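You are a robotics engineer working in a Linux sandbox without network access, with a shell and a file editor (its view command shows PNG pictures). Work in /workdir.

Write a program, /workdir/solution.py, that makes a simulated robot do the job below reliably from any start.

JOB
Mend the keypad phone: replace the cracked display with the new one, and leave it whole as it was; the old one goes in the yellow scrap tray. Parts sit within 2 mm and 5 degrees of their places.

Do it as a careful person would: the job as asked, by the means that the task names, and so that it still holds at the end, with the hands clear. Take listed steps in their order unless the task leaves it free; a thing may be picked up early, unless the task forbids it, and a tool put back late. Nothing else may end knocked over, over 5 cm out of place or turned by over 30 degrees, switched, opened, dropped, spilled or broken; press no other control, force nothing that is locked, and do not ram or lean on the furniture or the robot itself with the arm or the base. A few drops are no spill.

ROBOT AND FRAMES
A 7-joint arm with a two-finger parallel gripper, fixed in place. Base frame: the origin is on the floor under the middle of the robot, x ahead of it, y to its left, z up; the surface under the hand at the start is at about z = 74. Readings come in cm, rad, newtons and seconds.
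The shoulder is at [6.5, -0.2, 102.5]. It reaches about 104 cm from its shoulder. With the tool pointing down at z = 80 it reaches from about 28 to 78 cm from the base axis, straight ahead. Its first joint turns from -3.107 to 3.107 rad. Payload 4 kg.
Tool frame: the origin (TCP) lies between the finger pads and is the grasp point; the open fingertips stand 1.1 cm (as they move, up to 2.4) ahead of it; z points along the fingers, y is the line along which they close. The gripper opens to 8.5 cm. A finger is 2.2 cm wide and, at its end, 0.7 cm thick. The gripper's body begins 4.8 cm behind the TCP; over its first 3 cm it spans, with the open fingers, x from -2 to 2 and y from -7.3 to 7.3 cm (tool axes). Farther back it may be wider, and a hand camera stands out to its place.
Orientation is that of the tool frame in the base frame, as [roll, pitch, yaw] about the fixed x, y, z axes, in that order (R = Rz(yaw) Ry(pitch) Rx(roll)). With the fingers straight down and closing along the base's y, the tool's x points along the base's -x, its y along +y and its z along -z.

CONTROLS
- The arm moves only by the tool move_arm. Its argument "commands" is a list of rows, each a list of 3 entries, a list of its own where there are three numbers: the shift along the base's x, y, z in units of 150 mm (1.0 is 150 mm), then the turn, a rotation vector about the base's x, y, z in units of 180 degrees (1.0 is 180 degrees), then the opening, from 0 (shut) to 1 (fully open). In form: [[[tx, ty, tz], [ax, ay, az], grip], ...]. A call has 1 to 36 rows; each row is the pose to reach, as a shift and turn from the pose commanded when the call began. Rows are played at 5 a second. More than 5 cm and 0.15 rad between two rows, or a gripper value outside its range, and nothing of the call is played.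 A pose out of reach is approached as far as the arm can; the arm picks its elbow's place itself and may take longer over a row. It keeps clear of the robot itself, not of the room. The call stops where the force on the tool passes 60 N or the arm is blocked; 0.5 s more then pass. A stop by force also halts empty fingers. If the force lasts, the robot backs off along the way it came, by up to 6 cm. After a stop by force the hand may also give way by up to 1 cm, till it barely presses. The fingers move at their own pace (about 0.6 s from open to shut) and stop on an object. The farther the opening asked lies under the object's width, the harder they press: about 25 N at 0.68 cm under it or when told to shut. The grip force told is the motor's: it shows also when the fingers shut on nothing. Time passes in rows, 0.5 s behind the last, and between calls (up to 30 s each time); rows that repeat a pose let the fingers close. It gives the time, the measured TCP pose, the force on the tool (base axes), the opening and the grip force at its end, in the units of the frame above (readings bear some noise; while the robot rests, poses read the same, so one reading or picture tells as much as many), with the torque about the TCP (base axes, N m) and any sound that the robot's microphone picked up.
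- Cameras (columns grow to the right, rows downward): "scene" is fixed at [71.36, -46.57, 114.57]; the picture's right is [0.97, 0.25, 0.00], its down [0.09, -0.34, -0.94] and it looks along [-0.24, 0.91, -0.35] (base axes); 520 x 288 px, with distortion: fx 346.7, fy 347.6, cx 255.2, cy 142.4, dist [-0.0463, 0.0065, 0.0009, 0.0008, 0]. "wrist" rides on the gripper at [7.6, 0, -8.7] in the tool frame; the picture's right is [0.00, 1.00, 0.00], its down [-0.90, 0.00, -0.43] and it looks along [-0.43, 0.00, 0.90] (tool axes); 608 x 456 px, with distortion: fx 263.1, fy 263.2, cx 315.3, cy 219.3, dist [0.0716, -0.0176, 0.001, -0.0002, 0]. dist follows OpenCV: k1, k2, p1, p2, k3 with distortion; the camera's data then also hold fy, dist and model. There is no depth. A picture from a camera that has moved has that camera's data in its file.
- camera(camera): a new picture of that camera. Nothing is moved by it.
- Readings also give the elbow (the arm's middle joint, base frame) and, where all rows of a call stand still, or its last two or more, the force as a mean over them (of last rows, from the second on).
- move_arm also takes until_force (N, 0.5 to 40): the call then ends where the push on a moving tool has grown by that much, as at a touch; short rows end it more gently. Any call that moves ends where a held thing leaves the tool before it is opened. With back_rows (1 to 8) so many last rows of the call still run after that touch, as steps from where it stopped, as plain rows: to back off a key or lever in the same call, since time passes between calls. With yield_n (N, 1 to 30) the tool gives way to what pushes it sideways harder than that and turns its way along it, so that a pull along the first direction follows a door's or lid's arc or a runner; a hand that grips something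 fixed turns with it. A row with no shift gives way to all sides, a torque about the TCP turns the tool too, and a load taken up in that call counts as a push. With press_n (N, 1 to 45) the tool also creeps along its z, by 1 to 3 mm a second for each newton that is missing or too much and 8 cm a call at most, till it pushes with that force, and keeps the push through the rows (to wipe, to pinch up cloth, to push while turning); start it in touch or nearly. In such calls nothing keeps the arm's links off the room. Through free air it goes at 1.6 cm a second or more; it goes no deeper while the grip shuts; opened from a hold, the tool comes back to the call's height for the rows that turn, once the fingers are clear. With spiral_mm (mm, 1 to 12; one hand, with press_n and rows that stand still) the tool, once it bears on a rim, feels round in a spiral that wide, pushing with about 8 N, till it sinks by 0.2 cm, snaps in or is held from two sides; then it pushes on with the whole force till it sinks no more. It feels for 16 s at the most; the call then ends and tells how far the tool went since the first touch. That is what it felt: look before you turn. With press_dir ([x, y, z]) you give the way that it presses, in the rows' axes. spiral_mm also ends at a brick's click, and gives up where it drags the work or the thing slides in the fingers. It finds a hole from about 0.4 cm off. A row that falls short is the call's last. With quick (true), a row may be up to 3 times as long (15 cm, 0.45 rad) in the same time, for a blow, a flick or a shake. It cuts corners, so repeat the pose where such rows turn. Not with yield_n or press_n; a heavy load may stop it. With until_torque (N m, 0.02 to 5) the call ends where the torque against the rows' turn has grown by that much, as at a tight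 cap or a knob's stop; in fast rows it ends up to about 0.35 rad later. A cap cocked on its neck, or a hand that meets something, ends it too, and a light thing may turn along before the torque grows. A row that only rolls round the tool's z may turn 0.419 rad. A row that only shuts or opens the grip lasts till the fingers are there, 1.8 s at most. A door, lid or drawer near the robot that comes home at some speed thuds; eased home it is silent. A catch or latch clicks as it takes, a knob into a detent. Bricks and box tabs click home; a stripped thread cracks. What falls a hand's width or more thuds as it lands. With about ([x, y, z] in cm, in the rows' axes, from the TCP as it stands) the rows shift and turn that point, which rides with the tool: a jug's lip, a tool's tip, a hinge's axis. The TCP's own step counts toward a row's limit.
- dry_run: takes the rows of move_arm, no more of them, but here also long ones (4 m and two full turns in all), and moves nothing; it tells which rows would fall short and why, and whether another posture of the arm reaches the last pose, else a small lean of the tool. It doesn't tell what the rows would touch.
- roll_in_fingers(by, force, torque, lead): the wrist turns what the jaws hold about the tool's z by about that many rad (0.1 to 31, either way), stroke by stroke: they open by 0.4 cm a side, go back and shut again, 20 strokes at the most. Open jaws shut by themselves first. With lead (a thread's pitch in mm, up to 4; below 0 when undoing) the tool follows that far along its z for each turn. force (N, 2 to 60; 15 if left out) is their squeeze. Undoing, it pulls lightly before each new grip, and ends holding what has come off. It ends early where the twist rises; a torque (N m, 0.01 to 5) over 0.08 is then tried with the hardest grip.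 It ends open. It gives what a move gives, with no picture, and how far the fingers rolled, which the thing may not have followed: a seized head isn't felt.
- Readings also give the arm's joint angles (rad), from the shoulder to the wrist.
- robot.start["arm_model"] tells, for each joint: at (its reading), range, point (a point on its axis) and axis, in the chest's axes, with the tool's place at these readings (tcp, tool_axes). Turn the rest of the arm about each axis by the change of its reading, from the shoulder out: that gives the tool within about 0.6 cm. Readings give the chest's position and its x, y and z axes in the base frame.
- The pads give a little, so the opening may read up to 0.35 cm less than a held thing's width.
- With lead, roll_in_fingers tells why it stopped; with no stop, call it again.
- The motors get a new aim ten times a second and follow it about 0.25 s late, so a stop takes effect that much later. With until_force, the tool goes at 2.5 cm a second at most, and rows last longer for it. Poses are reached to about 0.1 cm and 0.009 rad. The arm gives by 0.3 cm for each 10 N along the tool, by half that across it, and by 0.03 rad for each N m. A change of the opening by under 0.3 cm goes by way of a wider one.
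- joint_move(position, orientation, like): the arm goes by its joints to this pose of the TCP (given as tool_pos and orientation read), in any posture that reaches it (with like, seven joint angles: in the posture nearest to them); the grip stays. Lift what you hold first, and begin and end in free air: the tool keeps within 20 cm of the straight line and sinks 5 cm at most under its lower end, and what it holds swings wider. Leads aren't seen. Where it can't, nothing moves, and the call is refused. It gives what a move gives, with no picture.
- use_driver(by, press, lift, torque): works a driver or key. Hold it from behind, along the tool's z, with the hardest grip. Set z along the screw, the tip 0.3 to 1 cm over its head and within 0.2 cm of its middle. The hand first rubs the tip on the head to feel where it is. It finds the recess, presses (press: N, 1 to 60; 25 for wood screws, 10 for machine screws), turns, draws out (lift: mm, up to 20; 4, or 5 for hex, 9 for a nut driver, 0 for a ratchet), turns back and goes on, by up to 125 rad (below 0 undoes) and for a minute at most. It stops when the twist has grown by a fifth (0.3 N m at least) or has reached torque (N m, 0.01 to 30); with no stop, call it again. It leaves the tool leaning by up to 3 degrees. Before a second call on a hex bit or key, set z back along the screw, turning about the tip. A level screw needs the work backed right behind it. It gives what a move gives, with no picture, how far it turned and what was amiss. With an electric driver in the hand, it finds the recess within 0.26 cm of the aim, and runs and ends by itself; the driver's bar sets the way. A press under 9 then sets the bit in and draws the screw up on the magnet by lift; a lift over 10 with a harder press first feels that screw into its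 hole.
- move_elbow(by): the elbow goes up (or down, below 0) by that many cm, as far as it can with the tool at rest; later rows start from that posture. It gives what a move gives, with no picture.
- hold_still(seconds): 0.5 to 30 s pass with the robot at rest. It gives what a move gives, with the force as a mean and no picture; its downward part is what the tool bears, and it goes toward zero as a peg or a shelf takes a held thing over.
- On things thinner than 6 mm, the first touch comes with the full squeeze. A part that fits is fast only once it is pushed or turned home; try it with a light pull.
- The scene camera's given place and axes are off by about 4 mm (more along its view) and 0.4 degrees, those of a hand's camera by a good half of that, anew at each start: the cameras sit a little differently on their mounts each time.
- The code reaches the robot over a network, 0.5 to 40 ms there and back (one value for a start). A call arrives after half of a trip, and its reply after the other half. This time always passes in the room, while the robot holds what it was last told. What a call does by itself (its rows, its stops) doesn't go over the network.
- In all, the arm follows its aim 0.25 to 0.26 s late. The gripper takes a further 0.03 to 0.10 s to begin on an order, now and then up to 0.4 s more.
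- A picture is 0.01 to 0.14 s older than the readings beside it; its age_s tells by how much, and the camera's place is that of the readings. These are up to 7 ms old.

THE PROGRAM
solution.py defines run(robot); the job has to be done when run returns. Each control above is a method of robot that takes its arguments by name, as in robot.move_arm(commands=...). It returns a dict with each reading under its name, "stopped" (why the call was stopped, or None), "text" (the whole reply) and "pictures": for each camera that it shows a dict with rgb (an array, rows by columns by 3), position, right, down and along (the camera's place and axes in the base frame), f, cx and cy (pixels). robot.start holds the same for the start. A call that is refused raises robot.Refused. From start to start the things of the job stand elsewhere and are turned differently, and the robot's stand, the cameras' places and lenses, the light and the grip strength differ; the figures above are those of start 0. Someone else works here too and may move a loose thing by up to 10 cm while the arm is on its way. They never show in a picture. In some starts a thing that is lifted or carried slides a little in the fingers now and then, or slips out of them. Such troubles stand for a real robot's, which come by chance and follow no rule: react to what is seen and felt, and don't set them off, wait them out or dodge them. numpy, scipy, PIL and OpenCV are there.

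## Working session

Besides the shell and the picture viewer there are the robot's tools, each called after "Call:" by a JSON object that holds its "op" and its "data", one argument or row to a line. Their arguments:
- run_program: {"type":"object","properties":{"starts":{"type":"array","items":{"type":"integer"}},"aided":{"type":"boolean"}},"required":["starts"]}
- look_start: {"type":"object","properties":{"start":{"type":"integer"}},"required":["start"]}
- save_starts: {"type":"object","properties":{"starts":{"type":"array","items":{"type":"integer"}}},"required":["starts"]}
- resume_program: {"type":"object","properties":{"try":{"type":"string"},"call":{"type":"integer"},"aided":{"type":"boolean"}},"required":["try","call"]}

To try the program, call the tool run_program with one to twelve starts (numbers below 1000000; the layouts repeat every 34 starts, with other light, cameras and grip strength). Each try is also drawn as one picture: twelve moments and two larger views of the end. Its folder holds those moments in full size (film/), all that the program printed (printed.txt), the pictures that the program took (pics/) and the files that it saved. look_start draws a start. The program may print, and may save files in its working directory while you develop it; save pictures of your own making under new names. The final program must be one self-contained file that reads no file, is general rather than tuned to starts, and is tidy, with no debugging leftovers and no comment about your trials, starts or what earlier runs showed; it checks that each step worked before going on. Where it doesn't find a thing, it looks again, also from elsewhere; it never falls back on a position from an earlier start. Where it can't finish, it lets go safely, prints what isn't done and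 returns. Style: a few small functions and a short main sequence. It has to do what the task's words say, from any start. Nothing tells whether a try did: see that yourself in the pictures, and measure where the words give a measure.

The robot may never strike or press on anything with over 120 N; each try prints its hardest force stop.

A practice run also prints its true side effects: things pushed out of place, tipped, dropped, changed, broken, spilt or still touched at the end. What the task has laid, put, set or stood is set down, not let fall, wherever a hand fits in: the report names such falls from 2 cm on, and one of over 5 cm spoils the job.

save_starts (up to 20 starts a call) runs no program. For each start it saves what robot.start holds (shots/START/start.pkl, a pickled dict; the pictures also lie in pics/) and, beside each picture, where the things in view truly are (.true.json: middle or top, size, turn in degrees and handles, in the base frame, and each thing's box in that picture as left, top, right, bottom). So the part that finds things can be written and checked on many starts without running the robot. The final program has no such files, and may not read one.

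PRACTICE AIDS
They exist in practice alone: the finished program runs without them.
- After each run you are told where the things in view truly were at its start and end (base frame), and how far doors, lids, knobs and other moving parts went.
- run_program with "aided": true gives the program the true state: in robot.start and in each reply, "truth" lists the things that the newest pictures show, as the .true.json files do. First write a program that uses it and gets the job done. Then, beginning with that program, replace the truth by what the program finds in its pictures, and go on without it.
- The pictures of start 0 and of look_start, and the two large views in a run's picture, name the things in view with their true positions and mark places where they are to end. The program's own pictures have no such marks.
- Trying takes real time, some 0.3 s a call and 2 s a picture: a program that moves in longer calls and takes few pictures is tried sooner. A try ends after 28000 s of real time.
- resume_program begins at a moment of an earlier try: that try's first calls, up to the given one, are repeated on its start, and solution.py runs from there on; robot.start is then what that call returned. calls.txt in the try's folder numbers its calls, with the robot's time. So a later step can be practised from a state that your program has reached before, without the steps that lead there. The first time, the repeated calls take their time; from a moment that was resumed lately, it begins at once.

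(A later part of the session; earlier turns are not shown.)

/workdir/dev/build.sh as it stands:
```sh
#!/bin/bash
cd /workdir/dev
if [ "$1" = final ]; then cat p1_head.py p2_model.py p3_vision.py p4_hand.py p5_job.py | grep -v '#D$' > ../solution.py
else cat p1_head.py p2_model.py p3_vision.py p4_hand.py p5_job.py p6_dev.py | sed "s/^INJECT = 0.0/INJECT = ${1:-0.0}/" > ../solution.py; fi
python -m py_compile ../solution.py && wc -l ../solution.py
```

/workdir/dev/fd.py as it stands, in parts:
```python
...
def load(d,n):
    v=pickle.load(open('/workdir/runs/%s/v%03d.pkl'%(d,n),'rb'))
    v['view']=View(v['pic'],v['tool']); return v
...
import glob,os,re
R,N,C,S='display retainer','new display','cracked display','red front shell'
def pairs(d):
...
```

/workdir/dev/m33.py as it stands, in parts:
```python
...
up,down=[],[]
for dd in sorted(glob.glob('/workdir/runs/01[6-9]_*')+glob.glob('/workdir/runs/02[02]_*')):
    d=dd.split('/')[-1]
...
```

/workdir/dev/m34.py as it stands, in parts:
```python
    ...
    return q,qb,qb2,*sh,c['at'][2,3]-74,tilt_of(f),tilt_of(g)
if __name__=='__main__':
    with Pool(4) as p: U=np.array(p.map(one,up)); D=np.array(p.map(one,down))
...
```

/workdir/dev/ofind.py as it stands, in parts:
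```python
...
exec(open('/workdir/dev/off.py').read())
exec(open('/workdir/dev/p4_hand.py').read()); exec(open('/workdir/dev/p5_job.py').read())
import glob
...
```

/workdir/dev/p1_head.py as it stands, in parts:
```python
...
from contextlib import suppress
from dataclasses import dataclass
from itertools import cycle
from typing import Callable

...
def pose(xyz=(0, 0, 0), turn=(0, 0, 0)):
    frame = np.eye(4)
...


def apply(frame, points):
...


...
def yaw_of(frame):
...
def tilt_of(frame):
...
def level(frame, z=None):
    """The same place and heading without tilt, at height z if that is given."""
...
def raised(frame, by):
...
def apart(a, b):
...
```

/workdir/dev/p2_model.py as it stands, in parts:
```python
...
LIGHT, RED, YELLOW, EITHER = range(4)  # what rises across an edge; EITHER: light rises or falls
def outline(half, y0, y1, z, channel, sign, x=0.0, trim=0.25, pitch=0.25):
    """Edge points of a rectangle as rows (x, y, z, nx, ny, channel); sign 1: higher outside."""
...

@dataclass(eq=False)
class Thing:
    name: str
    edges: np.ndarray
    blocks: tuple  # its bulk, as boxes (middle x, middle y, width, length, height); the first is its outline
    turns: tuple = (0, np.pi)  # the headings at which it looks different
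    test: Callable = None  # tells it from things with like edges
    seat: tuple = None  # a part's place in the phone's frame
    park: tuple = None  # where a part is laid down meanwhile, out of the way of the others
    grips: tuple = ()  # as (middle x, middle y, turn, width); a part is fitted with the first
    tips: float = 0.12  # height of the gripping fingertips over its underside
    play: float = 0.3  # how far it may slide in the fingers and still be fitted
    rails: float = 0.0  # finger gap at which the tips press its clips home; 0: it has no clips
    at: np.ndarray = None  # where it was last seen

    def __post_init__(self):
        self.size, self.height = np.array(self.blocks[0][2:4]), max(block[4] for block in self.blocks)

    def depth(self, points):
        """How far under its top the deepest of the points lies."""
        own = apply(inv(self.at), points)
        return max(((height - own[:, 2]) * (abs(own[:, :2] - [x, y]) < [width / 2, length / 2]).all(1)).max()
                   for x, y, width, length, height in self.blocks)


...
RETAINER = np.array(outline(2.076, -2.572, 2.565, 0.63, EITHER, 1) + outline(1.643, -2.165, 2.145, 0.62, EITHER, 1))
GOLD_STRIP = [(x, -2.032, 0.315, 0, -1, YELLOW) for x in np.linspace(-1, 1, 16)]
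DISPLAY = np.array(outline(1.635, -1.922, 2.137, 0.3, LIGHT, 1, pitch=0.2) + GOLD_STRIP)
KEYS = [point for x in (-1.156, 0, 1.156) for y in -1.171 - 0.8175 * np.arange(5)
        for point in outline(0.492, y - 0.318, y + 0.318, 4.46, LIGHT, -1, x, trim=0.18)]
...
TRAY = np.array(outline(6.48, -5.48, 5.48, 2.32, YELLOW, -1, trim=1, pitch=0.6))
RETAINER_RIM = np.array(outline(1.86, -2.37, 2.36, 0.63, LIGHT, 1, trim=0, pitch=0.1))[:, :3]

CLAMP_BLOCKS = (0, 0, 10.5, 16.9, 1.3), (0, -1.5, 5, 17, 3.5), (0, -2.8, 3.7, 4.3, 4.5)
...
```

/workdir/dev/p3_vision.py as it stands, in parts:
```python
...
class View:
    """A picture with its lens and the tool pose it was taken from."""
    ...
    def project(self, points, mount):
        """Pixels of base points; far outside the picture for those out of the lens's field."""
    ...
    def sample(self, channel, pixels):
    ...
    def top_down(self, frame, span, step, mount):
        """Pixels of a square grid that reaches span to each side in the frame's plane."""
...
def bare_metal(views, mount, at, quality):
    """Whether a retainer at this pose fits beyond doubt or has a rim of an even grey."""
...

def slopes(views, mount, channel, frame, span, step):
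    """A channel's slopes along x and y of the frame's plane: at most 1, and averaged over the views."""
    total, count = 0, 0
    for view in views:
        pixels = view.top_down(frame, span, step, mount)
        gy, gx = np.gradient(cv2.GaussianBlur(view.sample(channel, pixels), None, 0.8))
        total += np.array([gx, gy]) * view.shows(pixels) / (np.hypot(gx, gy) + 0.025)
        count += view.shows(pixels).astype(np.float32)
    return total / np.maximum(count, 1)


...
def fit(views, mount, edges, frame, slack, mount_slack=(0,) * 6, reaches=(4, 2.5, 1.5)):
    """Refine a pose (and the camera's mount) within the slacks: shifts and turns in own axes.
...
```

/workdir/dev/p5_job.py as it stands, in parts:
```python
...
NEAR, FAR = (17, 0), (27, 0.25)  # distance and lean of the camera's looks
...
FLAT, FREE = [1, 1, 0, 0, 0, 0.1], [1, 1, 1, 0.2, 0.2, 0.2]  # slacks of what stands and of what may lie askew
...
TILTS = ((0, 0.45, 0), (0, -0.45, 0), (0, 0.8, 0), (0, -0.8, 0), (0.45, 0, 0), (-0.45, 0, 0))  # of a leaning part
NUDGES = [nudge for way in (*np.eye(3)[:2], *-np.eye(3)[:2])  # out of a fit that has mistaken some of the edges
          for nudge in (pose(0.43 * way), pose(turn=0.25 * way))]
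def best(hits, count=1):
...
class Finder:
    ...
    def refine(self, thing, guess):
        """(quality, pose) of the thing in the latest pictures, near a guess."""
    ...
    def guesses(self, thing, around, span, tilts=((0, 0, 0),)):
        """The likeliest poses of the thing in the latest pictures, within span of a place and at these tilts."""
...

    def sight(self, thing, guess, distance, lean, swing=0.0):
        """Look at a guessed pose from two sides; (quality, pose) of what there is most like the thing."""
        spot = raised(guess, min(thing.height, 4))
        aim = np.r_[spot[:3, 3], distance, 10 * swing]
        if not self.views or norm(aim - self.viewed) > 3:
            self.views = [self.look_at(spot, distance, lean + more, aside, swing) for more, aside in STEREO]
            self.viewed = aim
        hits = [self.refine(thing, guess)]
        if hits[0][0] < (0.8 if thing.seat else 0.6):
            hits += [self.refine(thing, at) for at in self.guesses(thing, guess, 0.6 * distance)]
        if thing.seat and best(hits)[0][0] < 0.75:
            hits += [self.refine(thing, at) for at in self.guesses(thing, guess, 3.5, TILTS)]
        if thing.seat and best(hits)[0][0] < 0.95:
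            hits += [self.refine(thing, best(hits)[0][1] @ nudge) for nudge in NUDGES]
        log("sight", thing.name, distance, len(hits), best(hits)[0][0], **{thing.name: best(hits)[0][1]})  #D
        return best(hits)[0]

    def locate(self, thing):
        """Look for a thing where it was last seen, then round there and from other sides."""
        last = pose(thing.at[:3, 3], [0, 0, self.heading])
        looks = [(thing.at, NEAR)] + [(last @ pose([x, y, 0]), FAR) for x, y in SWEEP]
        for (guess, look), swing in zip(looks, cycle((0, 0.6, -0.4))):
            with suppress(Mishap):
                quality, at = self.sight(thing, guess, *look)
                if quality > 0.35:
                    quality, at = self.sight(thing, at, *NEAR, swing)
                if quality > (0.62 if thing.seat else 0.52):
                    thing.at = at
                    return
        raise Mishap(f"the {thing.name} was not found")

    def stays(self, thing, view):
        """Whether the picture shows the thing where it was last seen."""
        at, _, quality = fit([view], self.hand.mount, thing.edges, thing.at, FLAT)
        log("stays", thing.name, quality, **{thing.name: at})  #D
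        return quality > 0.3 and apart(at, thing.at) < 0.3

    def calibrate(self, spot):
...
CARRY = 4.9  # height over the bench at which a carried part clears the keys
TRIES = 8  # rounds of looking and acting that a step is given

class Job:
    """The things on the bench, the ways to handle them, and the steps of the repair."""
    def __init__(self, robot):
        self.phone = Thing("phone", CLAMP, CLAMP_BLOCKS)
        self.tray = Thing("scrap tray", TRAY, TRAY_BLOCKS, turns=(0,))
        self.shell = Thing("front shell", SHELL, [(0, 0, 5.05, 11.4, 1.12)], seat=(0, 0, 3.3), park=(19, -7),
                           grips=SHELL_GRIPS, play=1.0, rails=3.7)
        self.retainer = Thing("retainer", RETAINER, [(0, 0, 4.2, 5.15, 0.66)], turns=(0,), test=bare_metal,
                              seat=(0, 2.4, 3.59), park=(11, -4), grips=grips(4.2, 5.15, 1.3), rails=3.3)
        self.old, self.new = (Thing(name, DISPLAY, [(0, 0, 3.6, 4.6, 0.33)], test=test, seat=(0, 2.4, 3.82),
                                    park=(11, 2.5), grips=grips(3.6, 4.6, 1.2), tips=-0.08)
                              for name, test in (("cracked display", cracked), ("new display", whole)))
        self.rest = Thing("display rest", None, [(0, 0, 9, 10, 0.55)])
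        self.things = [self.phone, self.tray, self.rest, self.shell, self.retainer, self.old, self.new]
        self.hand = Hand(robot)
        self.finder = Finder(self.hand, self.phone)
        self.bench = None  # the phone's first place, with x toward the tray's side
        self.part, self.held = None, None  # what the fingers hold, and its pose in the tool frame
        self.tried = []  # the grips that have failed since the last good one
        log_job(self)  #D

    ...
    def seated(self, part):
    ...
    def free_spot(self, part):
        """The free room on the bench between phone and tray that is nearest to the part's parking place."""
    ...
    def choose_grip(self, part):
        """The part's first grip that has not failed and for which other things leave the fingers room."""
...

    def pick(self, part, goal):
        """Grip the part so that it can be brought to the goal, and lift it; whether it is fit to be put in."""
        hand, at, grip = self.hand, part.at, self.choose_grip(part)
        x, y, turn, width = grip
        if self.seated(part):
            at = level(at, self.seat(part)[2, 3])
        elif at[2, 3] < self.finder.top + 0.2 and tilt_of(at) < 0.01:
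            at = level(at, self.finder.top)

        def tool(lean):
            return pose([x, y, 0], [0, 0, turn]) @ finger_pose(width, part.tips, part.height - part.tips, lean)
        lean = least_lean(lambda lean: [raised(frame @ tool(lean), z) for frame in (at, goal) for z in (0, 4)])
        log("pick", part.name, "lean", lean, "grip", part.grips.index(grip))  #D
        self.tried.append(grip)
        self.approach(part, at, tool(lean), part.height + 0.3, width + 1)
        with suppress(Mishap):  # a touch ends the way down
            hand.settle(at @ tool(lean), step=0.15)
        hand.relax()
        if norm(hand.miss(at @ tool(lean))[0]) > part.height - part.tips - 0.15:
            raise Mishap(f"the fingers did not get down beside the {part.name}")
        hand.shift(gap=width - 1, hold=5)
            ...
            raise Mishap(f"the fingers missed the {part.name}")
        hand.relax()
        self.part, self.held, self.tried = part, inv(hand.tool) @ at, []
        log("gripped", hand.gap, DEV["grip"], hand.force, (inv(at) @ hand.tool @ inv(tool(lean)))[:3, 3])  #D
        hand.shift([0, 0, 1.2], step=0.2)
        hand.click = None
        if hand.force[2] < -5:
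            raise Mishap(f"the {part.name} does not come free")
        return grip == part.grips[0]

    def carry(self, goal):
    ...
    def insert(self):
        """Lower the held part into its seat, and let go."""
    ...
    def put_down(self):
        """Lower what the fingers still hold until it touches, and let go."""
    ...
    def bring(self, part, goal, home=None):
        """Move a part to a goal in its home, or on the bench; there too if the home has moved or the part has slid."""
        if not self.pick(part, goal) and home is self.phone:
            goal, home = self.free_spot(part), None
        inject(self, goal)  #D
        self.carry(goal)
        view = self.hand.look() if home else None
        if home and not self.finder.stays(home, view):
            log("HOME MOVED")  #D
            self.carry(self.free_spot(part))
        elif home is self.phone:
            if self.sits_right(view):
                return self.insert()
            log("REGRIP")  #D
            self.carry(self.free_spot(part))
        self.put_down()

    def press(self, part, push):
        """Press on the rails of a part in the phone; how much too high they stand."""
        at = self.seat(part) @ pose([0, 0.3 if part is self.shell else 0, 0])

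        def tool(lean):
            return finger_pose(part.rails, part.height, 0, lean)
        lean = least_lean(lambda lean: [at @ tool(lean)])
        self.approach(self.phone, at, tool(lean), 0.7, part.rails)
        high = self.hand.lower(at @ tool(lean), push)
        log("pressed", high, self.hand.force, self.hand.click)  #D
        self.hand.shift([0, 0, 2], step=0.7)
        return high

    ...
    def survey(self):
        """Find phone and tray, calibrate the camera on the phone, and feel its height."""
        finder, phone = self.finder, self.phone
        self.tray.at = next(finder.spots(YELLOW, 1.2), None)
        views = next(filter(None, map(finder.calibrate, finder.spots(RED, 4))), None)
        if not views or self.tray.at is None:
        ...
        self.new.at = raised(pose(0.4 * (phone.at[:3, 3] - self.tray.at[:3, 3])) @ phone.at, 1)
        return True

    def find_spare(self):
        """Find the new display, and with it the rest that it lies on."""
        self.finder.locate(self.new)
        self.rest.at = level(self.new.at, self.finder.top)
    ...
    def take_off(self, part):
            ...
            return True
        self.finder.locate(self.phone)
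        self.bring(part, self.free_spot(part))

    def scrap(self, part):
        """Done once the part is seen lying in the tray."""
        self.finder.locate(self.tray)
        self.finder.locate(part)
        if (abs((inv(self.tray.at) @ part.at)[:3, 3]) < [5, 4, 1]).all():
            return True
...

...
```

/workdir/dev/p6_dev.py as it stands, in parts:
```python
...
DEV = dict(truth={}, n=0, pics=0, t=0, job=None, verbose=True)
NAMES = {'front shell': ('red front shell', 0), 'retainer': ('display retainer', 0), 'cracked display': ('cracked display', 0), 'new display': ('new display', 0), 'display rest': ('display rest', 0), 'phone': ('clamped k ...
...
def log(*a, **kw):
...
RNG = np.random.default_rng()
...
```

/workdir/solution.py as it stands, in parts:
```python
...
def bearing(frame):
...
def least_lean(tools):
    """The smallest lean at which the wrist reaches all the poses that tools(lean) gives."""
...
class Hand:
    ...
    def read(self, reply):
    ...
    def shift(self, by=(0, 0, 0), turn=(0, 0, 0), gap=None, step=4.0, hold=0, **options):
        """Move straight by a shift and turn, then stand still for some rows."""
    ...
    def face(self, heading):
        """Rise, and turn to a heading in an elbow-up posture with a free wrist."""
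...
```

```bash
cd /workdir; mkdir -p dev/bak/a; cp dev/p[1-6]_*.py dev/bak/a/; python - <<'EOF'
def edit(p,*pairs):
    s=open(p).read()
    for a,b in pairs:
        assert s.count(a)==1,(p,a,s.count(a))
        s=s.replace(a,b)
    open(p,'w').write(s)
edit('dev/p1_head.py',('import dataclass\n','import dataclass, replace\n'),('import cycle\n','import cycle, product\n'))
edit('dev/p2_model.py',
('''@dataclass(eq=False)
''','''def ring(half_width, half_length, z):
    return np.array(outline(half_width, -half_length, half_length, z, LIGHT, 1, trim=0, pitch=0.1))[:, :3]


@dataclass(eq=False)
'''),
('''    seat: tuple = None''','''    upturned: Callable = None  # tells that a part may lie face down
    back: np.ndarray = None  # its edges when it does, if they differ
    seat: tuple = None'''),
('''    def depth(self, points):''','''    def sides(self):
        """The thing as it may look: face up, or face down."""
        return [self] if self.back is None else [self, replace(self, edges=self.back, turns=(0,), test=self.upturned)]

    def depth(self, points):'''),
('''KEYS = [point''','''DISPLAY_BACK = np.array(outline(1.8, -2.3, 2.3, 0.33, LIGHT, -1, pitch=0.2))
KEYS = [point'''),
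('''RETAINER_RIM = np.array(outline(1.86, -2.37, 2.36, 0.63, LIGHT, 1, trim=0, pitch=0.1))[:, :3]
''','''RETAINER_RIM, RETAINER_WINDOW, DISPLAY_RIM = ring(1.86, 2.365, 0.63), ring(1.45, 1.95, 0.63), ring(1.72, 2.2, 0.33)
'''))
edit('dev/p3_vision.py',
('''def slopes(''','''def shade(view, mount, at, rim, share):
    """The light that a share of the rim falls short of, as a part of the light in its middle."""
    edge, middle = (view.sample(LIGHT, view.project(apply(at, rim * [s, s, 1]), mount)[None]) for s in (1, 0.3))
    return np.quantile(edge, share) / (np.median(middle) + 0.01)


def blank(views, mount, at, _=None):
    """Whether a display at this pose is as light in its middle as on its rim, as its back is."""
    return 0.8 < max(shade(view, mount, at, DISPLAY_RIM, 0.5) for view in views) < 1.33


def unshaded(views, mount, at):
    """Whether a retainer at this pose lacks the shadow in its window that it casts face up on the bench."""
    return max(shade(view, mount, at, RETAINER_WINDOW, 0.15) for view in views) > 0.48


def slopes('''))
edit('dev/p5_job.py',
('''        for (guess, look), swing in zip(looks, cycle((0, 0.6, -0.4))):
            with suppress(Mishap):
                quality, at = self.sight(thing, guess, *look)
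                if quality > 0.35:
                    quality, at = self.sight(thing, at, *NEAR, swing)
''','''        for ((guess, look), swing), side in product(zip(looks, cycle((0, 0.6, -0.4))), thing.sides()):
            with suppress(Mishap):
                quality, at = self.sight(side, guess, *look)
                if quality > 0.35:
                    quality, at = self.sight(side, at, *NEAR, swing)
'''),
('''        at, _, quality = fit([view], self.hand.mount, thing.edges, thing.at, FLAT)
        log("stays", thing.name, quality, **{thing.name: at})  #D
        return quality > 0.3 and apart(at, thing.at) < 0.3
''','''        fits = [fit([view], self.hand.mount, side.edges, thing.at, FLAT) for side in thing.sides()]
        log("stays", thing.name, *[f[2] for f in fits], **{thing.name: fits[0][0]})  #D
        return any(quality > 0.3 and apart(at, thing.at) < 0.3 for at, _, quality in fits)

    def face_down(self, part):
        """Whether the part that was just located may lie on its face."""
        return part.upturned and part.upturned(self.views, self.hand.mount, part.at)
'''),
('TRIES = 8 ','TRIES = 12 '),
('''test=bare_metal,
                              seat=(0, 2.4, 3.59), park=(11, -4), grips=grips(4.2, 5.15, 1.3), rails=3.3)
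        self.old, self.new = (Thing(name, DISPLAY, [(0, 0, 3.6, 4.6, 0.33)], test=test, seat=(0, 2.4, 3.82),
                                    park=(11, 2.5), grips=grips(3.6, 4.6, 1.2), tips=-0.08)
''','''test=bare_metal,
                              upturned=unshaded, seat=(0, 2.4, 3.59), park=(11, -4), grips=grips(4.2, 5.15, 1.3),
                              rails=3.3)
        self.old, self.new = (Thing(name, DISPLAY, [(0, 0, 3.6, 4.6, 0.33)], test=test, upturned=blank,
                                    back=DISPLAY_BACK, seat=(0, 2.4, 3.82), park=(11, 2.5),
                                    grips=grips(3.6, 4.6, 1.2), tips=-0.08)
'''),
('''    def pick(self, part, goal):
        """Grip the part so that it can be brought to the goal, and lift it; whether it is fit to be put in."""
        hand, at, grip = self.hand, part.at, self.choose_grip(part)
''','''    def pick(self, part, grip, goal, lean=None):
        """Grip the part and lift it; unless a lean is given, with the least one that also reaches the goal."""
        hand, at = self.hand, part.at
'''),
('''        lean = least_lean(lambda lean: [raised(frame @ tool(lean), z) for frame in (at, goal) for z in (0, 4)])
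''','''        lean = lean or least_lean(lambda lean: [raised(frame @ tool(lean), z) for frame in (at, goal) for z in (0, 4)])
'''),
('''        return grip == part.grips[0]
''',''),
('''        if not self.pick(part, goal) and home is self.phone:
            goal, home = self.free_spot(part), None
''','''        grip = self.choose_grip(part)
        if home is self.phone and grip != part.grips[0]:
            goal, home = self.free_spot(part), None
        self.pick(part, grip, goal)
'''),
('''    def press(self, part, push):''','''    def turn_over(self, part):
        """Bring a face-down part to a free spot; there, stand it on its end past upright, to tip onto its back."""
        hand, spot = self.hand, self.free_spot(part)
        off = inv(spot) @ part.at
        if norm(off[:2, 3]) > 1.5 or off[2, 3] > 0.3 or abs(yaw_of(off)) > 0.15:
            return self.bring(part, spot)
        part.at = level(part.at, self.finder.top)
        self.pick(part, part.grips[1], spot, lean=1.05)
        with suppress(Mishap):
            hand.shift(spot[:3, :3] @ [0, 2, 3], -0.15 * spot[:3, 0], step=1.5)
            hand.shift(turn=np.pi * hand.tool[:3, 2] * np.sign((inv(self.phone.at) @ spot)[0, 3]))
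        self.put_down()
        hand.face(bearing(spot))

    def press(self, part, push):'''),
('''            return True
        self.bring(part, self.seat(part), self.phone)
''','''            return True
        if not self.seated(part) and self.finder.face_down(part):
            return self.turn_over(part)
        self.bring(part, self.seat(part), self.phone)
'''),
('''        self.finder.locate(self.tray)
        self.finder.locate(part)
''','''        flip_first(self, part)  #D
        self.finder.locate(self.tray)
        self.finder.locate(part)
'''),
('''        self.finder.locate(self.phone)
        self.finder.locate(part)
''','''        flip_first(self, part)  #D
        self.finder.locate(self.phone)
        self.finder.locate(part)
'''))
s=open('dev/p6_dev.py').read()
s+='''

FLIP = 0


def flip_first(job, part):
    if not FLIP or part is job.shell or part.name in DEV.setdefault('flipped', []):
        return
    DEV['flipped'].append(part.name)
    if part is job.old and RNG.random() < 0.5:
        return
    for _ in range(3):
        job.finder.locate(part)
        t = DEV['truth'][NAMES[part.name][0]]
        if t['tilt'] > 90:
            break
        log("FLIP", part.name)
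        job.turn_over(part)
'''
open('dev/p6_dev.py','w').write(s)
s=open('dev/build.sh').read().replace('INJECT = ${1:-0.0}/"','INJECT = ${1:-0.0}/; s/^FLIP = 0/FLIP = ${2:-0}/"')
open('dev/build.sh','w').write(s)
EOF
bash dev/build.sh 0 1; grep -n '^FLIP\|^INJECT' solution.py; awk 'length>120 && !/#D$/{print FILENAME": "FNR": "length}' dev/p[1-5]*.py
```

```text
1003 ../solution.py
955:INJECT = 0
988:FLIP = 1
```

Call:
{"op": "run_program", "data": {
  "starts": [68,69],
  "aided": true
}}

```text
start 68: the program ran to its end; ended at 942 s after 674 calls; force stops 0; side effects: none; picture: runs/028_start68/film.png
truly, at the start (base frame, cm): new display middle [33.3, 52.7, 75.5], turned -62.0 degrees; phone keypad middle [41.9, 40.4, 78.1], turned -45.0 degrees; red front shell middle [43.8, 42.4, 77.9], turned -45.0 degrees; cracked display middle [45.5, 44.1, 78.0], turned -45.0 degrees; scrap top [71.4, 14.8, 74.4], turned -45.0 degrees; yellow test plug middle [13.9, 51.5, 74.6], turned 45.0 degrees; blue test plug middle [16.1, 54.4, 74.6], turned 45.0 degrees; purple test plug middle [19.0, 56.4, 74.5], turned 45.0 degrees; display rest middle [33.3, 52.7, 74.6], turned -62.0 degrees; test speaker middle [20.5, 69.3, 78.5], turned -45.0 degrees; clamped keypad phone middle [43.8, 42.4, 76.0], turned -45.0 degrees
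truly, at the end (base frame, cm): new display middle [45.6, 44.1, 78.0], turned -45.0 degrees; phone keypad middle [41.9, 40.4, 78.1], turned -45.0 degrees; red front shell middle [43.8, 42.4, 77.9], turned -45.0 degrees; cracked display middle [71.4, 14.9, 74.6], turned -45.0 degrees; scrap top [71.4, 14.8, 74.4], turned -45.0 degrees; clamped keypad phone middle [43.8, 42.4, 76.0], turned -45.0 degrees; display rest middle [33.3, 52.7, 74.6], turned -62.0 degrees; repair leaflet middle [75.4, 48.3, 87.3], turned -45.0 degrees; purple test plug middle [19.0, 56.4, 74.5], turned 45.0 degrees; blue test plug middle [16.1, 54.4, 74.6], turned 45.0 degrees; yellow test plug middle [13.9, 51.5, 74.6], turned 45.0 degrees; test speaker middle [20.5, 69.3, 78.5], turned -45.0 degrees; stock carton of wick middle [55.8, 79.3, 78.2], turned -47.0 degrees; yellow scrap tray middle [71.4, 14.8, 75.2], turned -45.0 degrees; stock carton of fuses middle [51.1, 83.9, 77.3], turned -41.0 degrees
Mishap: the hand was stopped in row 7: the held thing left the tool
The phone is mended.

start 69: the program ran to its end; ended at 1004 s after 698 calls; force stops 0; side effects: none; picture: runs/028_start69/film.png
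truly, at the start (base frame, cm): new display middle [28.5, 66.9, 75.5], turned -34.0 degrees; phone keypad middle [38.3, 58.1, 78.1], turned -45.0 degrees; red front shell middle [40.3, 60.1, 77.9], turned -45.0 degrees; cracked display middle [42.0, 61.8, 78.0], turned -45.0 degrees; scrap top [67.9, 32.5, 74.4], turned -45.0 degrees; clamped keypad phone middle [40.2, 60.0, 76.0], turned -45.0 degrees; display rest middle [28.5, 66.9, 74.6], turned -34.0 degrees
truly, at the end (base frame, cm): new display middle [42.0, 61.8, 78.0], turned -45.0 degrees; phone keypad middle [38.3, 58.1, 78.1], turned -45.0 degrees; red front shell middle [40.3, 60.1, 77.9], turned -45.0 degrees; cracked display middle [66.9, 34.8, 74.6], turned 146.0 degrees; scrap top [67.9, 32.5, 74.4], turned -45.0 degrees; clamped keypad phone middle [40.2, 60.0, 76.0], turned -45.0 degrees; display rest middle [28.5, 66.9, 74.6], turned -34.0 degrees; repair leaflet middle [61.8, 67.5, 87.3], turned -47.0 degrees; purple test plug middle [15.5, 74.0, 74.5], turned 45.0 degrees; blue test plug middle [12.5, 72.1, 74.6], turned 45.0 degrees; yellow test plug middle [10.4, 69.2, 74.6], turned 45.0 degrees; test speaker middle [17.0, 87.0, 78.5], turned -45.0 degrees; stock carton of wick middle [52.2, 97.0, 78.2], turned -47.0 degrees; yellow scrap tray middle [67.9, 32.5, 75.2], turned -45.0 degrees; stock carton of fuses middle [47.6, 101.6, 77.3], turned -41.0 degrees
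Mishap: the hand was stopped in row 8: the held thing left the tool
The phone is mended.
```

```bash
cd /workdir; for s in 68 69; do echo == $s; grep -E 'FLIP|pick|gripped|touched|MISHAP|OFF|REGRIP|sight (ret|new|crack)' runs/028_start$s/log.txt | sed -n '9,$p' | sed -E 's/ +/ /g; s/\[ /[/g' | cut -c1-125 | grep -v gripped | awk '!(/sight/ && $0 ~ / 17 1 (1.00|0.9)/)' | head -56; done
```

```text
== 68
#102 touched [-1. 0.08 -0.93] rel [10.96 -4.08 -0.01] [0.1 -0.1 -0.1] ERR [0.01 0.02 -0.04] yaw -0.1 tilt 0
#123 pick cracked display lean 0.00 grip 0
#140 touched [-0.05 0.13 0.05] rel [38.91 0.05 0.43] [0. -0.2 0.1] ERR [-0.04 0.03 -0.1 ] yaw 0.1 tilt 0
#155 FLIP new display
#155 pick new display lean 0.00 grip 0
#174 touched [0.64 -0.62 0.17] rel [10.95 2.54 0.13] [0. -0.1 0.3] ERR [0. -0.01 -0.01] yaw 0.3 tilt 0
#183 FLIP new display
#183 pick new display lean 1.05 grip 1
#196 touched [0.13 0.39 0.03] rel [11.13 4.72 2.36] [0.5 148.5 -101.1] ERR [0.04 0.04 2.32] yaw -0.1 tilt 114
#206 sight new display 17 39 0.37 rel [10.98 -3.98 0.33] [0.2 6.3 179.7] ERR [-0.11 -6.95 0.3 ] yaw -0.2 tilt 180
#213 sight new display 17 39 0.33 rel [11.14 -4.09 1.31] [0.8 36.8 0. ] ERR [0.06 -7.07 1.28] yaw -179.7 tilt 180
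#231 sight new display 17 39 0.37 rel [10.95 -4.18 0.33] [-4.1 -0.1 0.1] ERR [-0.13 -7.18 0.3 ] yaw -180.0 tilt 180
#237 sight new display 17 39 0.33 rel [11. -4.1 0.53] [-6.1 -1.1 0.5] ERR [-0.08 -7.11 0.49] yaw -179.5 tilt 180
#243 OFF new display [11.09 0.66 -3.9 ] [-0. -0. -179.74]
#243 pick new display lean 0.00 grip 3
#257 MISHAP the hand was stopped in row 7: the held thing left the tool
#271 sight new display 17 39 0.36 rel [10.97 -4.17 0.36] [-4.8 0. -0.1] ERR [3.92 -5.54 0.33] yaw 90.9 tilt 161
#277 sight new display 17 39 0.33 rel [11. -4.12 0.47] [-6.5 -0.8 0.6] ERR [3.95 -5.49 0.44] yaw 91.6 tilt 161
#283 sight new display 17 16 1.00 rel [7. 1.38 0.72] [-15.1 14.7 -90.2] ERR [-0.05 0.01 0.68] yaw -0.1 tilt 161
#289 OFF new display [6.99 -1.04 -3.1 ] [-15.27 15.48 -90.28]
#289 pick new display lean 0.00 grip 0
#303 touched [0.26 0.01 0.09] rel [11.08 2.45 0.18] [0.1 0.4 -0.2] ERR [-0. 0.01 -0.16] yaw -0.2 tilt 180
#318 sight new display 17 39 0.36 rel [10.97 -4.11 0.38] [-3.9 0.3 -0.1] ERR [-0.12 -6.54 0.34] yaw -0.2 tilt 180
#324 sight new display 17 39 0.31 rel [10.98 -4.06 0.3 ] [0. 0. -0.2] ERR [-0.11 -6.5 0.26] yaw -0.3 tilt 180
#330 OFF new display [11.14 0.04 -3.9 ] [0. 0. -0.12]
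#330 pick new display lean 1.05 grip 1
#343 touched [-0.61 -1.02 -0.34] rel [11.31 4.68 2.41] [-0.5 -149.2 100.5] ERR [0.08 0.13 2.37] yaw -0.4 tilt 68
#359 sight new display 17 16 1.00 rel [11.24 2.78 0.02] [-0. -0. -180.] ERR [-0.05 0. -0.01] yaw -0.1 tilt 0
#365 OFF new display [11.24 0.39 -3.77] [0. 0. 179.99]
#365 pick new display lean 0.00 grip 4
#382 touched [1.19 0.33 -0.46] rel [11.01 2.46 -0.01] [-0.1 -0.3 -0.3] ERR [-0.14 -0.04 -0.04] yaw -0.4 tilt 0
#397 OFF new display [11.13 0.15 -3.81] [0. 0. -0.2]
#397 pick new display lean 0.00 grip 0
#435 OFF new display [0.03 0.04 0.03] [0. 0. 0.07]
#441 FLIP retainer
#441 pick retainer lean 1.05 grip 1
#454 touched [0.71 -0.64 0.71] rel [10.92 -1.84 2.63] [-0.3 148.5 -101.1] ERR [-0.03 0.09 2.6 ] yaw 0.2 tilt 115
#464 sight retainer 17 24 0.90 rel [11.01 -3.88 -0.3 ] [-4.7 -2.2 0.9] ERR [0.06 0.04 -0.33] yaw -179.2 tilt 180
#470 sight retainer 17 9 0.86 rel [10.95 -3.86 -0.31] [-3.8 0.1 0.3] ERR [0. 0.05 -0.34] yaw -179.9 tilt 180
#483 sight retainer 17 24 0.82 rel [10.99 -3.86 -0.31] [11.6 -1.1 0.5] ERR [0.03 0.05 -0.34] yaw -179.7 tilt 180
#483 sight retainer 17 9 0.86 rel [10.95 -3.81 -0.31] [6.2 1.3 1. ] ERR [-0.01 0.1 -0.35] yaw -179.1 tilt 180
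#483 OFF retainer [10.95 -6.21 -3.9 ] [6.17 1.33 0.96]
#483 pick retainer lean 1.05 grip 1
#502 touched [0.35 -0.08 0.01] rel [10.98 -1.59 2.71] [-1.7 148.8 -100.4] ERR [0.02 0.34 2.67] yaw 179.0 tilt 68
#518 sight retainer 17 16 1.00 rel [10.91 -3.98 -0.01] [0. 0. 1.6] ERR [0.05 0.02 -0.04] yaw 0.6 tilt 0
#524 OFF retainer [10.91 -6.39 -3.58] [0. 0. 1.52]
#524 pick retainer lean 0.00 grip 0
#567 OFF retainer [0.01 0. 0.04] [0. 0. -0.1]
#604 OFF front shell [18.92 -6.93 -3.31] [0. 0. 0.11]
#604 pick front shell lean 0.00 grip 0
#651 OFF front shell [-0. 0. 0.01] [0. 0. 0.11]
== 69
#110 touched [-0.36 -0.42 0.19] rel [11.24 -4.09 -0.02] [0.4 0.1 -0.2] ERR [-0.04 0.03 -0.02] yaw -0.5 tilt 0
#125 FLIP cracked display
#125 pick cracked display lean 0.04 grip 0
#144 touched [0.52 0.32 0.24] rel [10.98 2.43 0. ] [0.1 -0.1 -0.4] ERR [0.08 -0.03 -0. ] yaw -0.7 tilt 0
#153 FLIP cracked display
#153 pick cracked display lean 1.05 grip 1
#172 touched [-0.76 1.15 0. ] rel [10.93 4.57 2.63] [-0.3 -148.8 101. ] ERR [-0.03 0.2 2.63] yaw 0.5 tilt 107
#182 sight cracked display 17 39 0.28 rel [11.69 -2.81 0.02] [-5.6 14.2 87.5] ERR [0.71 -5.2 0.01] yaw -90.7 tilt 180
#182 sight cracked display 17 16 1.00 rel [10.95 2.36 -0.06] [0. 0. -0.4] ERR [-0.02 -0.03 -0.06] yaw -179.7 tilt 180
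#207 sight cracked display 17 39 0.25 rel [0.96 -2.01 4.14] [-0. -0. -179.1] ERR [-10.02 -4.39 4.13] yaw 1.7 tilt 180
#207 pick cracked display lean 0.00 grip 0
#220 MISHAP the hand was stopped in row 8: the held thing left the tool
#228 sight cracked display 17 39 0.25 rel [34.95 4.56 1.86] [11.9 -6.4 -76.5] ERR [-1.76 3.47 1.46] yaw -267.8 tilt 180
#228 sight cracked display 17 16 1.00 rel [36.67 1.04 0.31] [0. 0. 10.7] ERR [-0.05 -0.05 -0.09] yaw -180.6 tilt 180
#242 FLIP new display
#242 pick new display lean 0.00 grip 0
#259 touched [0.09 -0.78 0.85] rel [11.15 2.61 -0.02] [-0. 0.2 -0.3] ERR [-0.04 0.01 -0.03] yaw -0.5 tilt 2
#268 FLIP new display
#268 pick new display lean 1.05 grip 1
#287 touched [0.05 0.36 2.07] rel [11.26 4.95 2.31] [-0.8 149.2 -100.5] ERR [0.15 0.16 2.3 ] yaw 0.2 tilt 112
#297 sight new display 17 39 0.37 rel [11.21 -4.13 0.35] [-3.6 0.6 -0.5] ERR [0.08 -7.23 0.34] yaw -180.8 tilt 180
#303 sight new display 17 39 0.33 rel [11.27 -4.16 0.97] [0.6 23.1 -0.1] ERR [0.15 -7.26 0.96] yaw -180.3 tilt 180
#310 sight new display 17 16 1.00 rel [11.15 3.06 -0.12] [0. 0. 0.4] ERR [0.03 -0.03 -0.12] yaw -179.8 tilt 180
#328 sight new display 17 39 0.42 rel [11.21 -4.14 0.49] [-7.5 1. -0.7] ERR [0.09 -7.23 0.49] yaw -181.0 tilt 180
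#335 sight new display 17 39 0.34 rel [11.25 -4.11 0.5 ] [-5.6 -0.5 -0.3] ERR [0.14 -7.2 0.49] yaw -180.5 tilt 180
#341 OFF new display [11.14 0.66 -3.88] [0. 0. 0.46]
#341 pick new display lean 1.05 grip 1
#355 touched [0.51 -0.4 1.67] rel [11.28 5.38 2.34] [-0.8 148.9 -100.2] ERR [0.05 0.17 2.33] yaw 180.4 tilt 67
#371 sight new display 17 16 1.00 rel [11.26 3.52 -0.05] [0. 0. 0.5] ERR [0.01 -0. -0.05] yaw 0.3 tilt 0
#378 OFF new display [11.27 1.12 -3.81] [0. 0. 0.34]
#378 pick new display lean 0.04 grip 0
#421 OFF new display [0.03 0.02 -0.02] [0. 0. -0.2]
#427 FLIP retainer
#427 pick retainer lean 1.05 grip 1
#441 touched [0.21 0.57 0.41] rel [11.25 -1.78 2.82] [0.9 -148.2 101.9] ERR [-0.02 -0.23 2.81] yaw 0.2 tilt 115
#451 sight retainer 17 24 0.77 rel [11.32 -3.13 -0.25] [-6.5 -4.5 0.6] ERR [0.04 0.4 -0.26] yaw -179.3 tilt 180
#457 sight retainer 17 39 0.70 rel [9.36 2.66 0.32] [-8.8 4.7 0. ] ERR [0.01 0.33 0.32] yaw -181.6 tilt 180
#470 sight retainer 17 39 0.64 rel [9.35 2.91 0.47] [20.2 1.7 1.6] ERR [0. 0.59 0.47] yaw -179.4 tilt 180
#470 sight retainer 17 39 0.70 rel [9.42 2.49 0.11] [16.7 -3.1 0.5] ERR [0.07 0.18 0.1 ] yaw -181.2 tilt 180
#470 OFF retainer [9.42 0.09 -3.48] [16.74 -3.08 0.48]
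#470 pick retainer lean 0.00 grip 2
#504 sight retainer 17 39 0.69 rel [11.5 -4.56 0.08] [1.5 21.1 2.5] ERR [0.29 0.45 0.08] yaw -179.4 tilt 180
#504 sight retainer 17 39 0.70 rel [11.5 -4.56 0.09] [1.6 20.9 2.6] ERR [0.29 0.45 0.08] yaw -179.3 tilt 180
#504 OFF retainer [11.5 -6.96 -3.5 ] [1.58 20.88 2.6 ]
#504 pick retainer lean 1.05 grip 1
#520 touched [0.28 -0.91 1.16] rel [11.39 -2.29 2.29] [-4.5 148.1 -99.7] ERR [-0.02 0.39 2.29] yaw 179.9 tilt 67
#536 sight retainer 17 16 0.97 rel [11.5 -4.73 0. ] [0. 0. 2.9] ERR [0. 0.01 -0. ] yaw -0.4 tilt 0
#542 OFF retainer [11.54 -7.17 -3.62] [0. 0. 2.88]
#542 pick retainer lean 0.04 grip 0
#586 sight retainer 17 9 0.88 rel [0.01 2.4 3.62] [0. 0. -0.2] ERR [-0.01 -0.01 0.01] yaw -0.5 tilt 0
#586 sight retainer 17 9 0.87 rel [0.01 2.4 3.62] [0. 0. -0.2] ERR [-0.01 -0.01 0.01] yaw -0.5 tilt 0
#586 OFF retainer [0.01 0. 0.03] [0. 0. -0.24]
#625 OFF front shell [19.04 -7.15 -3.36] [0. 0. -0.14]
#625 pick front shell lean 0.00 grip 0
#673 OFF front shell [-0. -0. -0.05] [0. 0. -0.2]
```

```bash
cd /workdir; cat > dev/edit.py <<'EOF'
def edit(p,*pairs):
    s=open(p).read()
    for a,b in pairs:
        assert s.count(a)==1,(p,a,s.count(a))
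        s=s.replace(a,b)
    open(p,'w').write(s)
EOF
python - <<'EOF'
import sys; sys.path.insert(0,'dev')
from edit import edit
edit('dev/p1_head.py',('import cycle, product\n','import cycle\n'))
edit('dev/p2_model.py',
('''    upturned: Callable = None  # tells that a part may lie face down
    back: np.ndarray = None  # its edges when it does, if they differ
''','''    back: tuple = None  # a part's edges and test when it lies face down
'''),
('''        """The thing as it may look: face up, or face down."""
        return [self] if self.back is None else [self, replace(self, edges=self.back, turns=(0,), test=self.upturned)]
''','''        """The thing as it may look: face up, then face down."""
        return [self, replace(self, edges=self.back[0], test=self.back[1], turns=(0,))] if self.back else [self]
'''),
('''GOLD_STRIP = ''','''RETAINER_BACK = np.array(outline(2.09, -2.58, 2.58, 0.66, EITHER, 1) + outline(1.65, -2.155, 2.155, 0.04, EITHER, 1))
GOLD_STRIP = '''))
edit('dev/p3_vision.py',
('def blank(views, mount, at, _=None):','def blank(views, mount, at, _):'),
('''def unshaded(views, mount, at):
    """Whether a retainer at this pose lacks the shadow in its window that it casts face up on the bench."""
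    return max(shade(view, mount, at, RETAINER_WINDOW, 0.15) for view in views) > 0.48
''','''def unshaded(views, mount, at, quality):
    """Whether a retainer at this pose lacks the shadow in its window that it casts face up on the bench."""
    light = max(shade(view, mount, at, RETAINER_WINDOW, 0.15) for view in views)
    return light > 0.48 and bare_metal(views, mount, at, quality)
'''))
edit('dev/p5_job.py',
('''        for ((guess, look), swing), side in product(zip(looks, cycle((0, 0.6, -0.4))), thing.sides()):
            with suppress(Mishap):
                quality, at = self.sight(side, guess, *look)
                if quality > 0.35:
                    quality, at = self.sight(side, at, *NEAR, swing)
''','''        for (guess, look), swing in zip(looks, cycle((0, 0.6, -0.4))):
            with suppress(Mishap):
                quality, at = self.sight(thing, guess, *look)
                if quality > 0.35:
                    quality, at = self.sight(thing, at, *NEAR, swing)
'''),
('''    def sight(self, thing, guess, distance, lean, swing=0.0):
        """Look at a guessed pose from two sides; (quality, pose) of what there is most like the thing."""
''','''    def match(self, thing, guess, span):
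        """(quality, pose) of what is most like the thing in the latest pictures, within span of a guess."""
        sides = thing.sides()
        hits = [self.refine(side, guess) for side in sides]
        if best(hits)[0][0] < (0.8 if thing.seat else 0.6):
            hits += [self.refine(side, at) for side in sides for at in self.guesses(side, guess, span)]
        if thing.seat and best(hits)[0][0] < 0.75:
            hits += [self.refine(side, at) for side in sides for at in self.guesses(side, guess, 3.5, TILTS)]
        if thing.seat and best(hits)[0][0] < 0.95:
            hits += [self.refine(side, best(hits)[0][1] @ nudge) for side in sides for nudge in NUDGES]
        log("sight", thing.name, round(span / 0.6), len(hits), best(hits)[0][0], **{thing.name: best(hits)[0][1]})  #D
        return best(hits)[0]

    def sight(self, thing, guess, distance, lean, swing=0.0):
        """Look at a guessed pose from two sides; (quality, pose) of the thing there."""
'''),
('''        hits = [self.refine(thing, guess)]
        if hits[0][0] < (0.8 if thing.seat else 0.6):
            hits += [self.refine(thing, at) for at in self.guesses(thing, guess, 0.6 * distance)]
        if thing.seat and best(hits)[0][0] < 0.75:
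            hits += [self.refine(thing, at) for at in self.guesses(thing, guess, 3.5, TILTS)]
        if thing.seat and best(hits)[0][0] < 0.95:
            hits += [self.refine(thing, best(hits)[0][1] @ nudge) for nudge in NUDGES]
        log("sight", thing.name, distance, len(hits), best(hits)[0][0], **{thing.name: best(hits)[0][1]})  #D
        return best(hits)[0]
''','''        return self.match(thing, guess, 0.6 * distance)
'''),
('''        return part.upturned and part.upturned(self.views, self.hand.mount, part.at)
''','''        return part.back and part.sides()[1].test(self.views, self.hand.mount, part.at, 1)
'''),
('''                              upturned=unshaded, seat=(0, 2.4, 3.59), park=(11, -4), grips=grips(4.2, 5.15, 1.3),
                              rails=3.3)
        self.old, self.new = (Thing(name, DISPLAY, [(0, 0, 3.6, 4.6, 0.33)], test=test, upturned=blank,
                                    back=DISPLAY_BACK, seat=(0, 2.4, 3.82), park=(11, 2.5),
                                    grips=grips(3.6, 4.6, 1.2), tips=-0.08)
''','''                              back=(RETAINER_BACK, unshaded), seat=(0, 2.4, 3.59), park=(11, -4),
                              grips=grips(4.2, 5.15, 1.3), rails=3.3)
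        self.old, self.new = (Thing(name, DISPLAY, [(0, 0, 3.6, 4.6, 0.33)], test=test, back=(DISPLAY_BACK, blank),
                                    seat=(0, 2.4, 3.82), park=(11, 2.5), grips=grips(3.6, 4.6, 1.2), tips=-0.08)
'''))
EOF
bash dev/build.sh final; cp solution.py dev/cand.py; cat > dev/m36.py <<'EOF'
# replay logged sights with the candidate; compare with the truth
import sys,glob,re,os,pickle,time,types,numpy as np
from multiprocessing import Pool
from cand import *
np.set_printoptions(precision=2,suppress=True,linewidth=200)
TN={'retainer':'display retainer','new display':'new display','cracked display':'cracked display'}
def load(d,n): return pickle.load(open('%s/v%03d.pkl'%(d,n),'rb'))
def tr(v,name): return next((t for t in v['truth'] if t['name']==name),None)
def cases(pats):
    out=[]
    for d in sorted(sum((glob.glob('/workdir/runs/'+p) for p in pats),[])):
        if not os.path.exists(d+'/log.txt'): continue
        ns=sorted(int(f[-7:-4]) for f in glob.glob(d+'/v*.pkl')); last={}; seen=set()
        for l in open(d+'/log.txt'):
            m=re.match(r'#(\d+) sight (.*?) (17|27) (\d+) (\S+) rel \[(.*?)\] \[(.*?)\]',l)
            if m and m[2] in TN and (m[1],m[2]) not in seen and int(m[1]) in ns:
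                n=int(m[1]); seen.add((m[1],m[2]))
                out.append((d,ns[ns.index(n)-1],n,m[2],int(m[3]),float(m[5]),np.array(m[6].split(),float),np.array(m[7].split(),float)))
    return out
class H: pass
def one(c):
    d,a,b,name,dist,q0,xyz,rv=c
    va,vb=load(d,a),load(d,b); t=tr(vb,TN[name])
    import cand
    cand.Hand=lambda r: types.SimpleNamespace(mount=vb['mount'])
    job=Job(None); job.phone.at=vb['phone']; f=job.finder; f.top=vb['phone'][2,3]; f.heading=yaw_of(vb['phone'])
    f.views=[View(v['pic'],v['tool']) for v in (va,vb)]
    part={'retainer':job.retainer,'new display':job.new,'cracked display':job.old}[name]
    guess=vb['phone']@pose(xyz,np.radians(rv))
    t0=time.process_time(); q,at=f.match(part,guess,0.6*dist); part.at=at
    err=norm(apply(at,np.array([0,0,part.height/2]))-t['centre']) if t else 99
    e0=norm(apply(guess,np.array([0,0,part.height/2]))-t['centre']) if t else 99
    return dict(d=d.split('/')[-1],n=b,name=name,dist=dist,q0=q0,q=q,e0=e0,err=err,fd=bool(f.face_down(part)),seated=bool(job.seated(part)),tilt=t['tilt'] if t else -1,z=at[2,3]-f.top,t=time.process_time()-t0,ft=np.degrees(tilt_of(at)),rel=(inv(vb['phone'])@at)[:3,3])
if __name__=='__main__':
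    cs=cases(sys.argv[2:]); rng=np.random.default_rng(0)
    per={}
    keep=[]
    for c in cs:
        k=(c[0],c[3],c[5]<0.62); per[k]=per.get(k,0)+1
        if c[5]>=0.62 or per[k]<=4: keep.append(c)
    print(len(cs),len(keep),flush=True)
    with Pool(2) as p: R=p.map(one,keep,chunksize=4)
    pickle.dump(R,open(sys.argv[1],'wb'))
EOF
cd dev; time OMP_NUM_THREADS=1 timeout 570 python m36.py /tmp/r1.pkl '028_*' '016_start20' '016_start26' '020_start5[6-9]'
```

```text
870 ../solution.py
146 142
real	1m59.176s
user	3m22.922s
sys	0m0.666s
```

```bash
cd /workdir/dev; cat > m37.py <<'EOF'
import pickle,sys,numpy as np
np.set_printoptions(precision=1,suppress=True)
R=pickle.load(open(sys.argv[1],'rb'))
show=lambda r: print(r['d'],r['n'],r['name'][:5],r['dist'],'q %.2f>%.2f e %.2f>%.2f'%(r['q0'],r['q'],r['e0'],r['err']),'fd',int(r['fd']),'seat',int(r['seated']),'tilt',r['tilt'],'%.0f'%r['ft'],r['rel'],'t%.0f'%r['t'])
down=[r for r in R if r['tilt']>120]; up=[r for r in R if 0<=r['tilt']<=120]
print('down',len(down),'up',len(up),'unseen',len(R)-len(down)-len(up))
for nm in ('retainer','display'):
    g=[r for r in down if nm in r['name'] and r['q']>0.62]
    if g: print(nm,'down found',len(g),'q',np.percentile([100*r['q'] for r in g],[0,10,50]),'err mm',np.percentile([10*r['err'] for r in g],[50,90,100]))
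print('-- face down, doubtful'); [show(r) for r in down if r['q']<0.8 or r['err']>0.3 or not r['fd']]
print('-- face up, changed'); [show(r) for r in up if (r['q']>0.62 and (r['err']>0.3 or r['fd'] and not r['seated'])) or (r['q0']>0.62>r['q'])]
print('-- not in view'); [show(r) for r in R if r['tilt']<0 and r['q']>0.55]
print('highest false',sorted([round(r['q'],2) for r in R if r['err']>1])[-8:],'time',np.percentile([r['t'] for r in R],[50,90,100]))
EOF
python m37.py /tmp/r1.pkl
```

```text
down 44 up 98 unseen 0
retainer down found 23 q [69.8 77.2 90.7] err mm [1.7 3.3 6.4]
display down found 21 q [ 77.2 100.  100. ] err mm [1.2 1.6 1.8]
-- face down, doubtful
016_start20 560 retai 17 q 0.99>0.97 e 0.28>0.30 fd 1 seat 0 tilt 180 0 [24.   4.5 -0.3] t0
016_start26 274 retai 17 q 0.54>0.76 e 1.98>0.64 fd 1 seat 0 tilt 180 19 [15.1  1.6  0.4] t13
028_start68 237 new d 17 q 0.33>0.77 e 7.10>0.09 fd 1 seat 0 tilt 180 0 [11.1  3.  -0. ] t3
028_start68 470 retai 17 q 0.86>0.87 e 0.32>0.32 fd 1 seat 0 tilt 180 4 [11.  -3.9 -0.3] t1
028_start68 483 retai 17 q 0.82>0.86 e 0.32>0.33 fd 1 seat 0 tilt 180 6 [10.9 -3.8 -0.3] t1
028_start69 470 retai 17 q 0.64>0.75 e 0.68>0.09 fd 1 seat 0 tilt 180 12 [ 9.4  2.4 -0.1] t12
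028_start69 504 retai 17 q 0.69>0.70 e 0.61>0.61 fd 1 seat 0 tilt 180 21 [11.5 -4.6  0.1] t12
-- face up, changed
016_start20 173 crack 27 q 0.54>0.75 e 23.22>6.93 fd 1 seat 0 tilt 26 5 [0.3 2.2 3.7] t12
-- not in view
highest false [np.float64(0.59), np.float64(0.75)] time [ 0.1  3.6 13. ]
```

```bash
cd /workdir/dev; cat > m38.py <<'EOF'
from m36 import *
def true_pose(t):
    return pose([*t['centre'][:2],t['foot_top_z'][0]],[0,0,np.radians((t['yaw']+135)%180-135)])
def unev(view,mount,at):
    pixels = view.project(apply(at, RETAINER_RIM), mount)[None]
    light, red, yellow = (view.sample(channel, pixels) for channel in (LIGHT, RED, YELLOW))
    return np.sqrt(light.var() + np.mean(red ** 2 + yellow ** 2)) / (light.mean() + 0.01)
ims=[];seen=set()
for c in cases(['028_*','016_start26']):
    d,a,b,name=c[:4]
    if name!='retainer': continue
    va,vb=load(d,a),load(d,b); t=tr(vb,TN[name])
    if not t or t['tilt']<170: continue
    views=[View(v['pic'],v['tool']) for v in (va,vb)]; m=vb['mount']; T=true_pose(t)
    at,_,q=fit(views,m,RETAINER_BACK,T,FREE)
    print(d[-7:],b,c[4],'q %.2f'%q,(inv(T)@at)[:3,3],'tilt %.0f'%np.degrees(tilt_of(at)),np.array([shade(v,m,at,RETAINER_WINDOW,0.15) for v in views]),np.array([unev(v,m,at) for v in views]))
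    if '028' in d and len(ims)<12 or b==274:
        for v,vv in zip(views,(va,vb)):
            px=v.top_down(raised(T,0.64),3.4,0.03,m); ims.append(cv2.remap(vv['pic']['rgb'],px.astype(np.float32),None,cv2.INTER_CUBIC)[::-1,:,::-1])
ims=ims[:12]
cv2.imwrite('z1.png',np.vstack([np.hstack(ims[i:i+6]) for i in (0,6)]))
EOF
python m38.py
```

```text
start26 274 17 q 0.89 [-0.01  0.06  0.04] tilt 4 [0.68 0.68] [0.17 0.21]
start26 280 17 q 0.93 [ 0.02  0.03 -0.1 ] tilt 3 [0.7  0.73] [0.14 0.41]
start26 315 17 q 0.77 [ 0.02 -0.02  0.  ] tilt 0 [0.7  0.82] [0.16 0.48]
start26 348 17 q 0.60 [ 0.02  0.05 -0.01] tilt 0 [0.68 0.83] [0.17 0.5 ]
start26 380 17 q 0.85 [-0.05  0.09 -0.03] tilt 2 [0.7 0.8] [0.17 0.49]
start26 422 17 q 0.91 [-0.05  0.06 -0.08] tilt 3 [0.71 0.79] [0.15 0.51]
start26 457 17 q 0.89 [-0.03 -0.03 -0.06] tilt 0 [0.38 0.54] [0.23 0.6 ]
start26 494 17 q 0.95 [ 0.04 -0.02 -0.1 ] tilt 1 [0.76 0.53] [0.21 0.59]
start68 464 17 q 0.86 [-0.03  0.06 -0.19] tilt 4 [0.75 0.82] [0.14 0.42]
start68 470 17 q 0.88 [0.01 0.05 0.01] tilt 1 [0.63 0.86] [0.23 0.53]
start68 483 17 q 0.87 [ 0.02  0.05 -0.01] tilt 1 [0.64 0.87] [0.23 0.53]
start69 451 17 q 0.86 [-0.02  0.04 -0.06] tilt 3 [0.74 0.73] [0.11 0.3 ]
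start69 457 17 q 0.88 [ 0.06 -0.03 -0.03] tilt 0 [0.77 0.69] [0.15 0.42]
start69 470 17 q 0.90 [ 0.01  0.01 -0.05] tilt 4 [0.75 0.74] [0.1  0.37]
start69 504 17 q 0.91 [-0.    0.05 -0.08] tilt 3 [0.75 0.72] [0.12 0.3 ]
```

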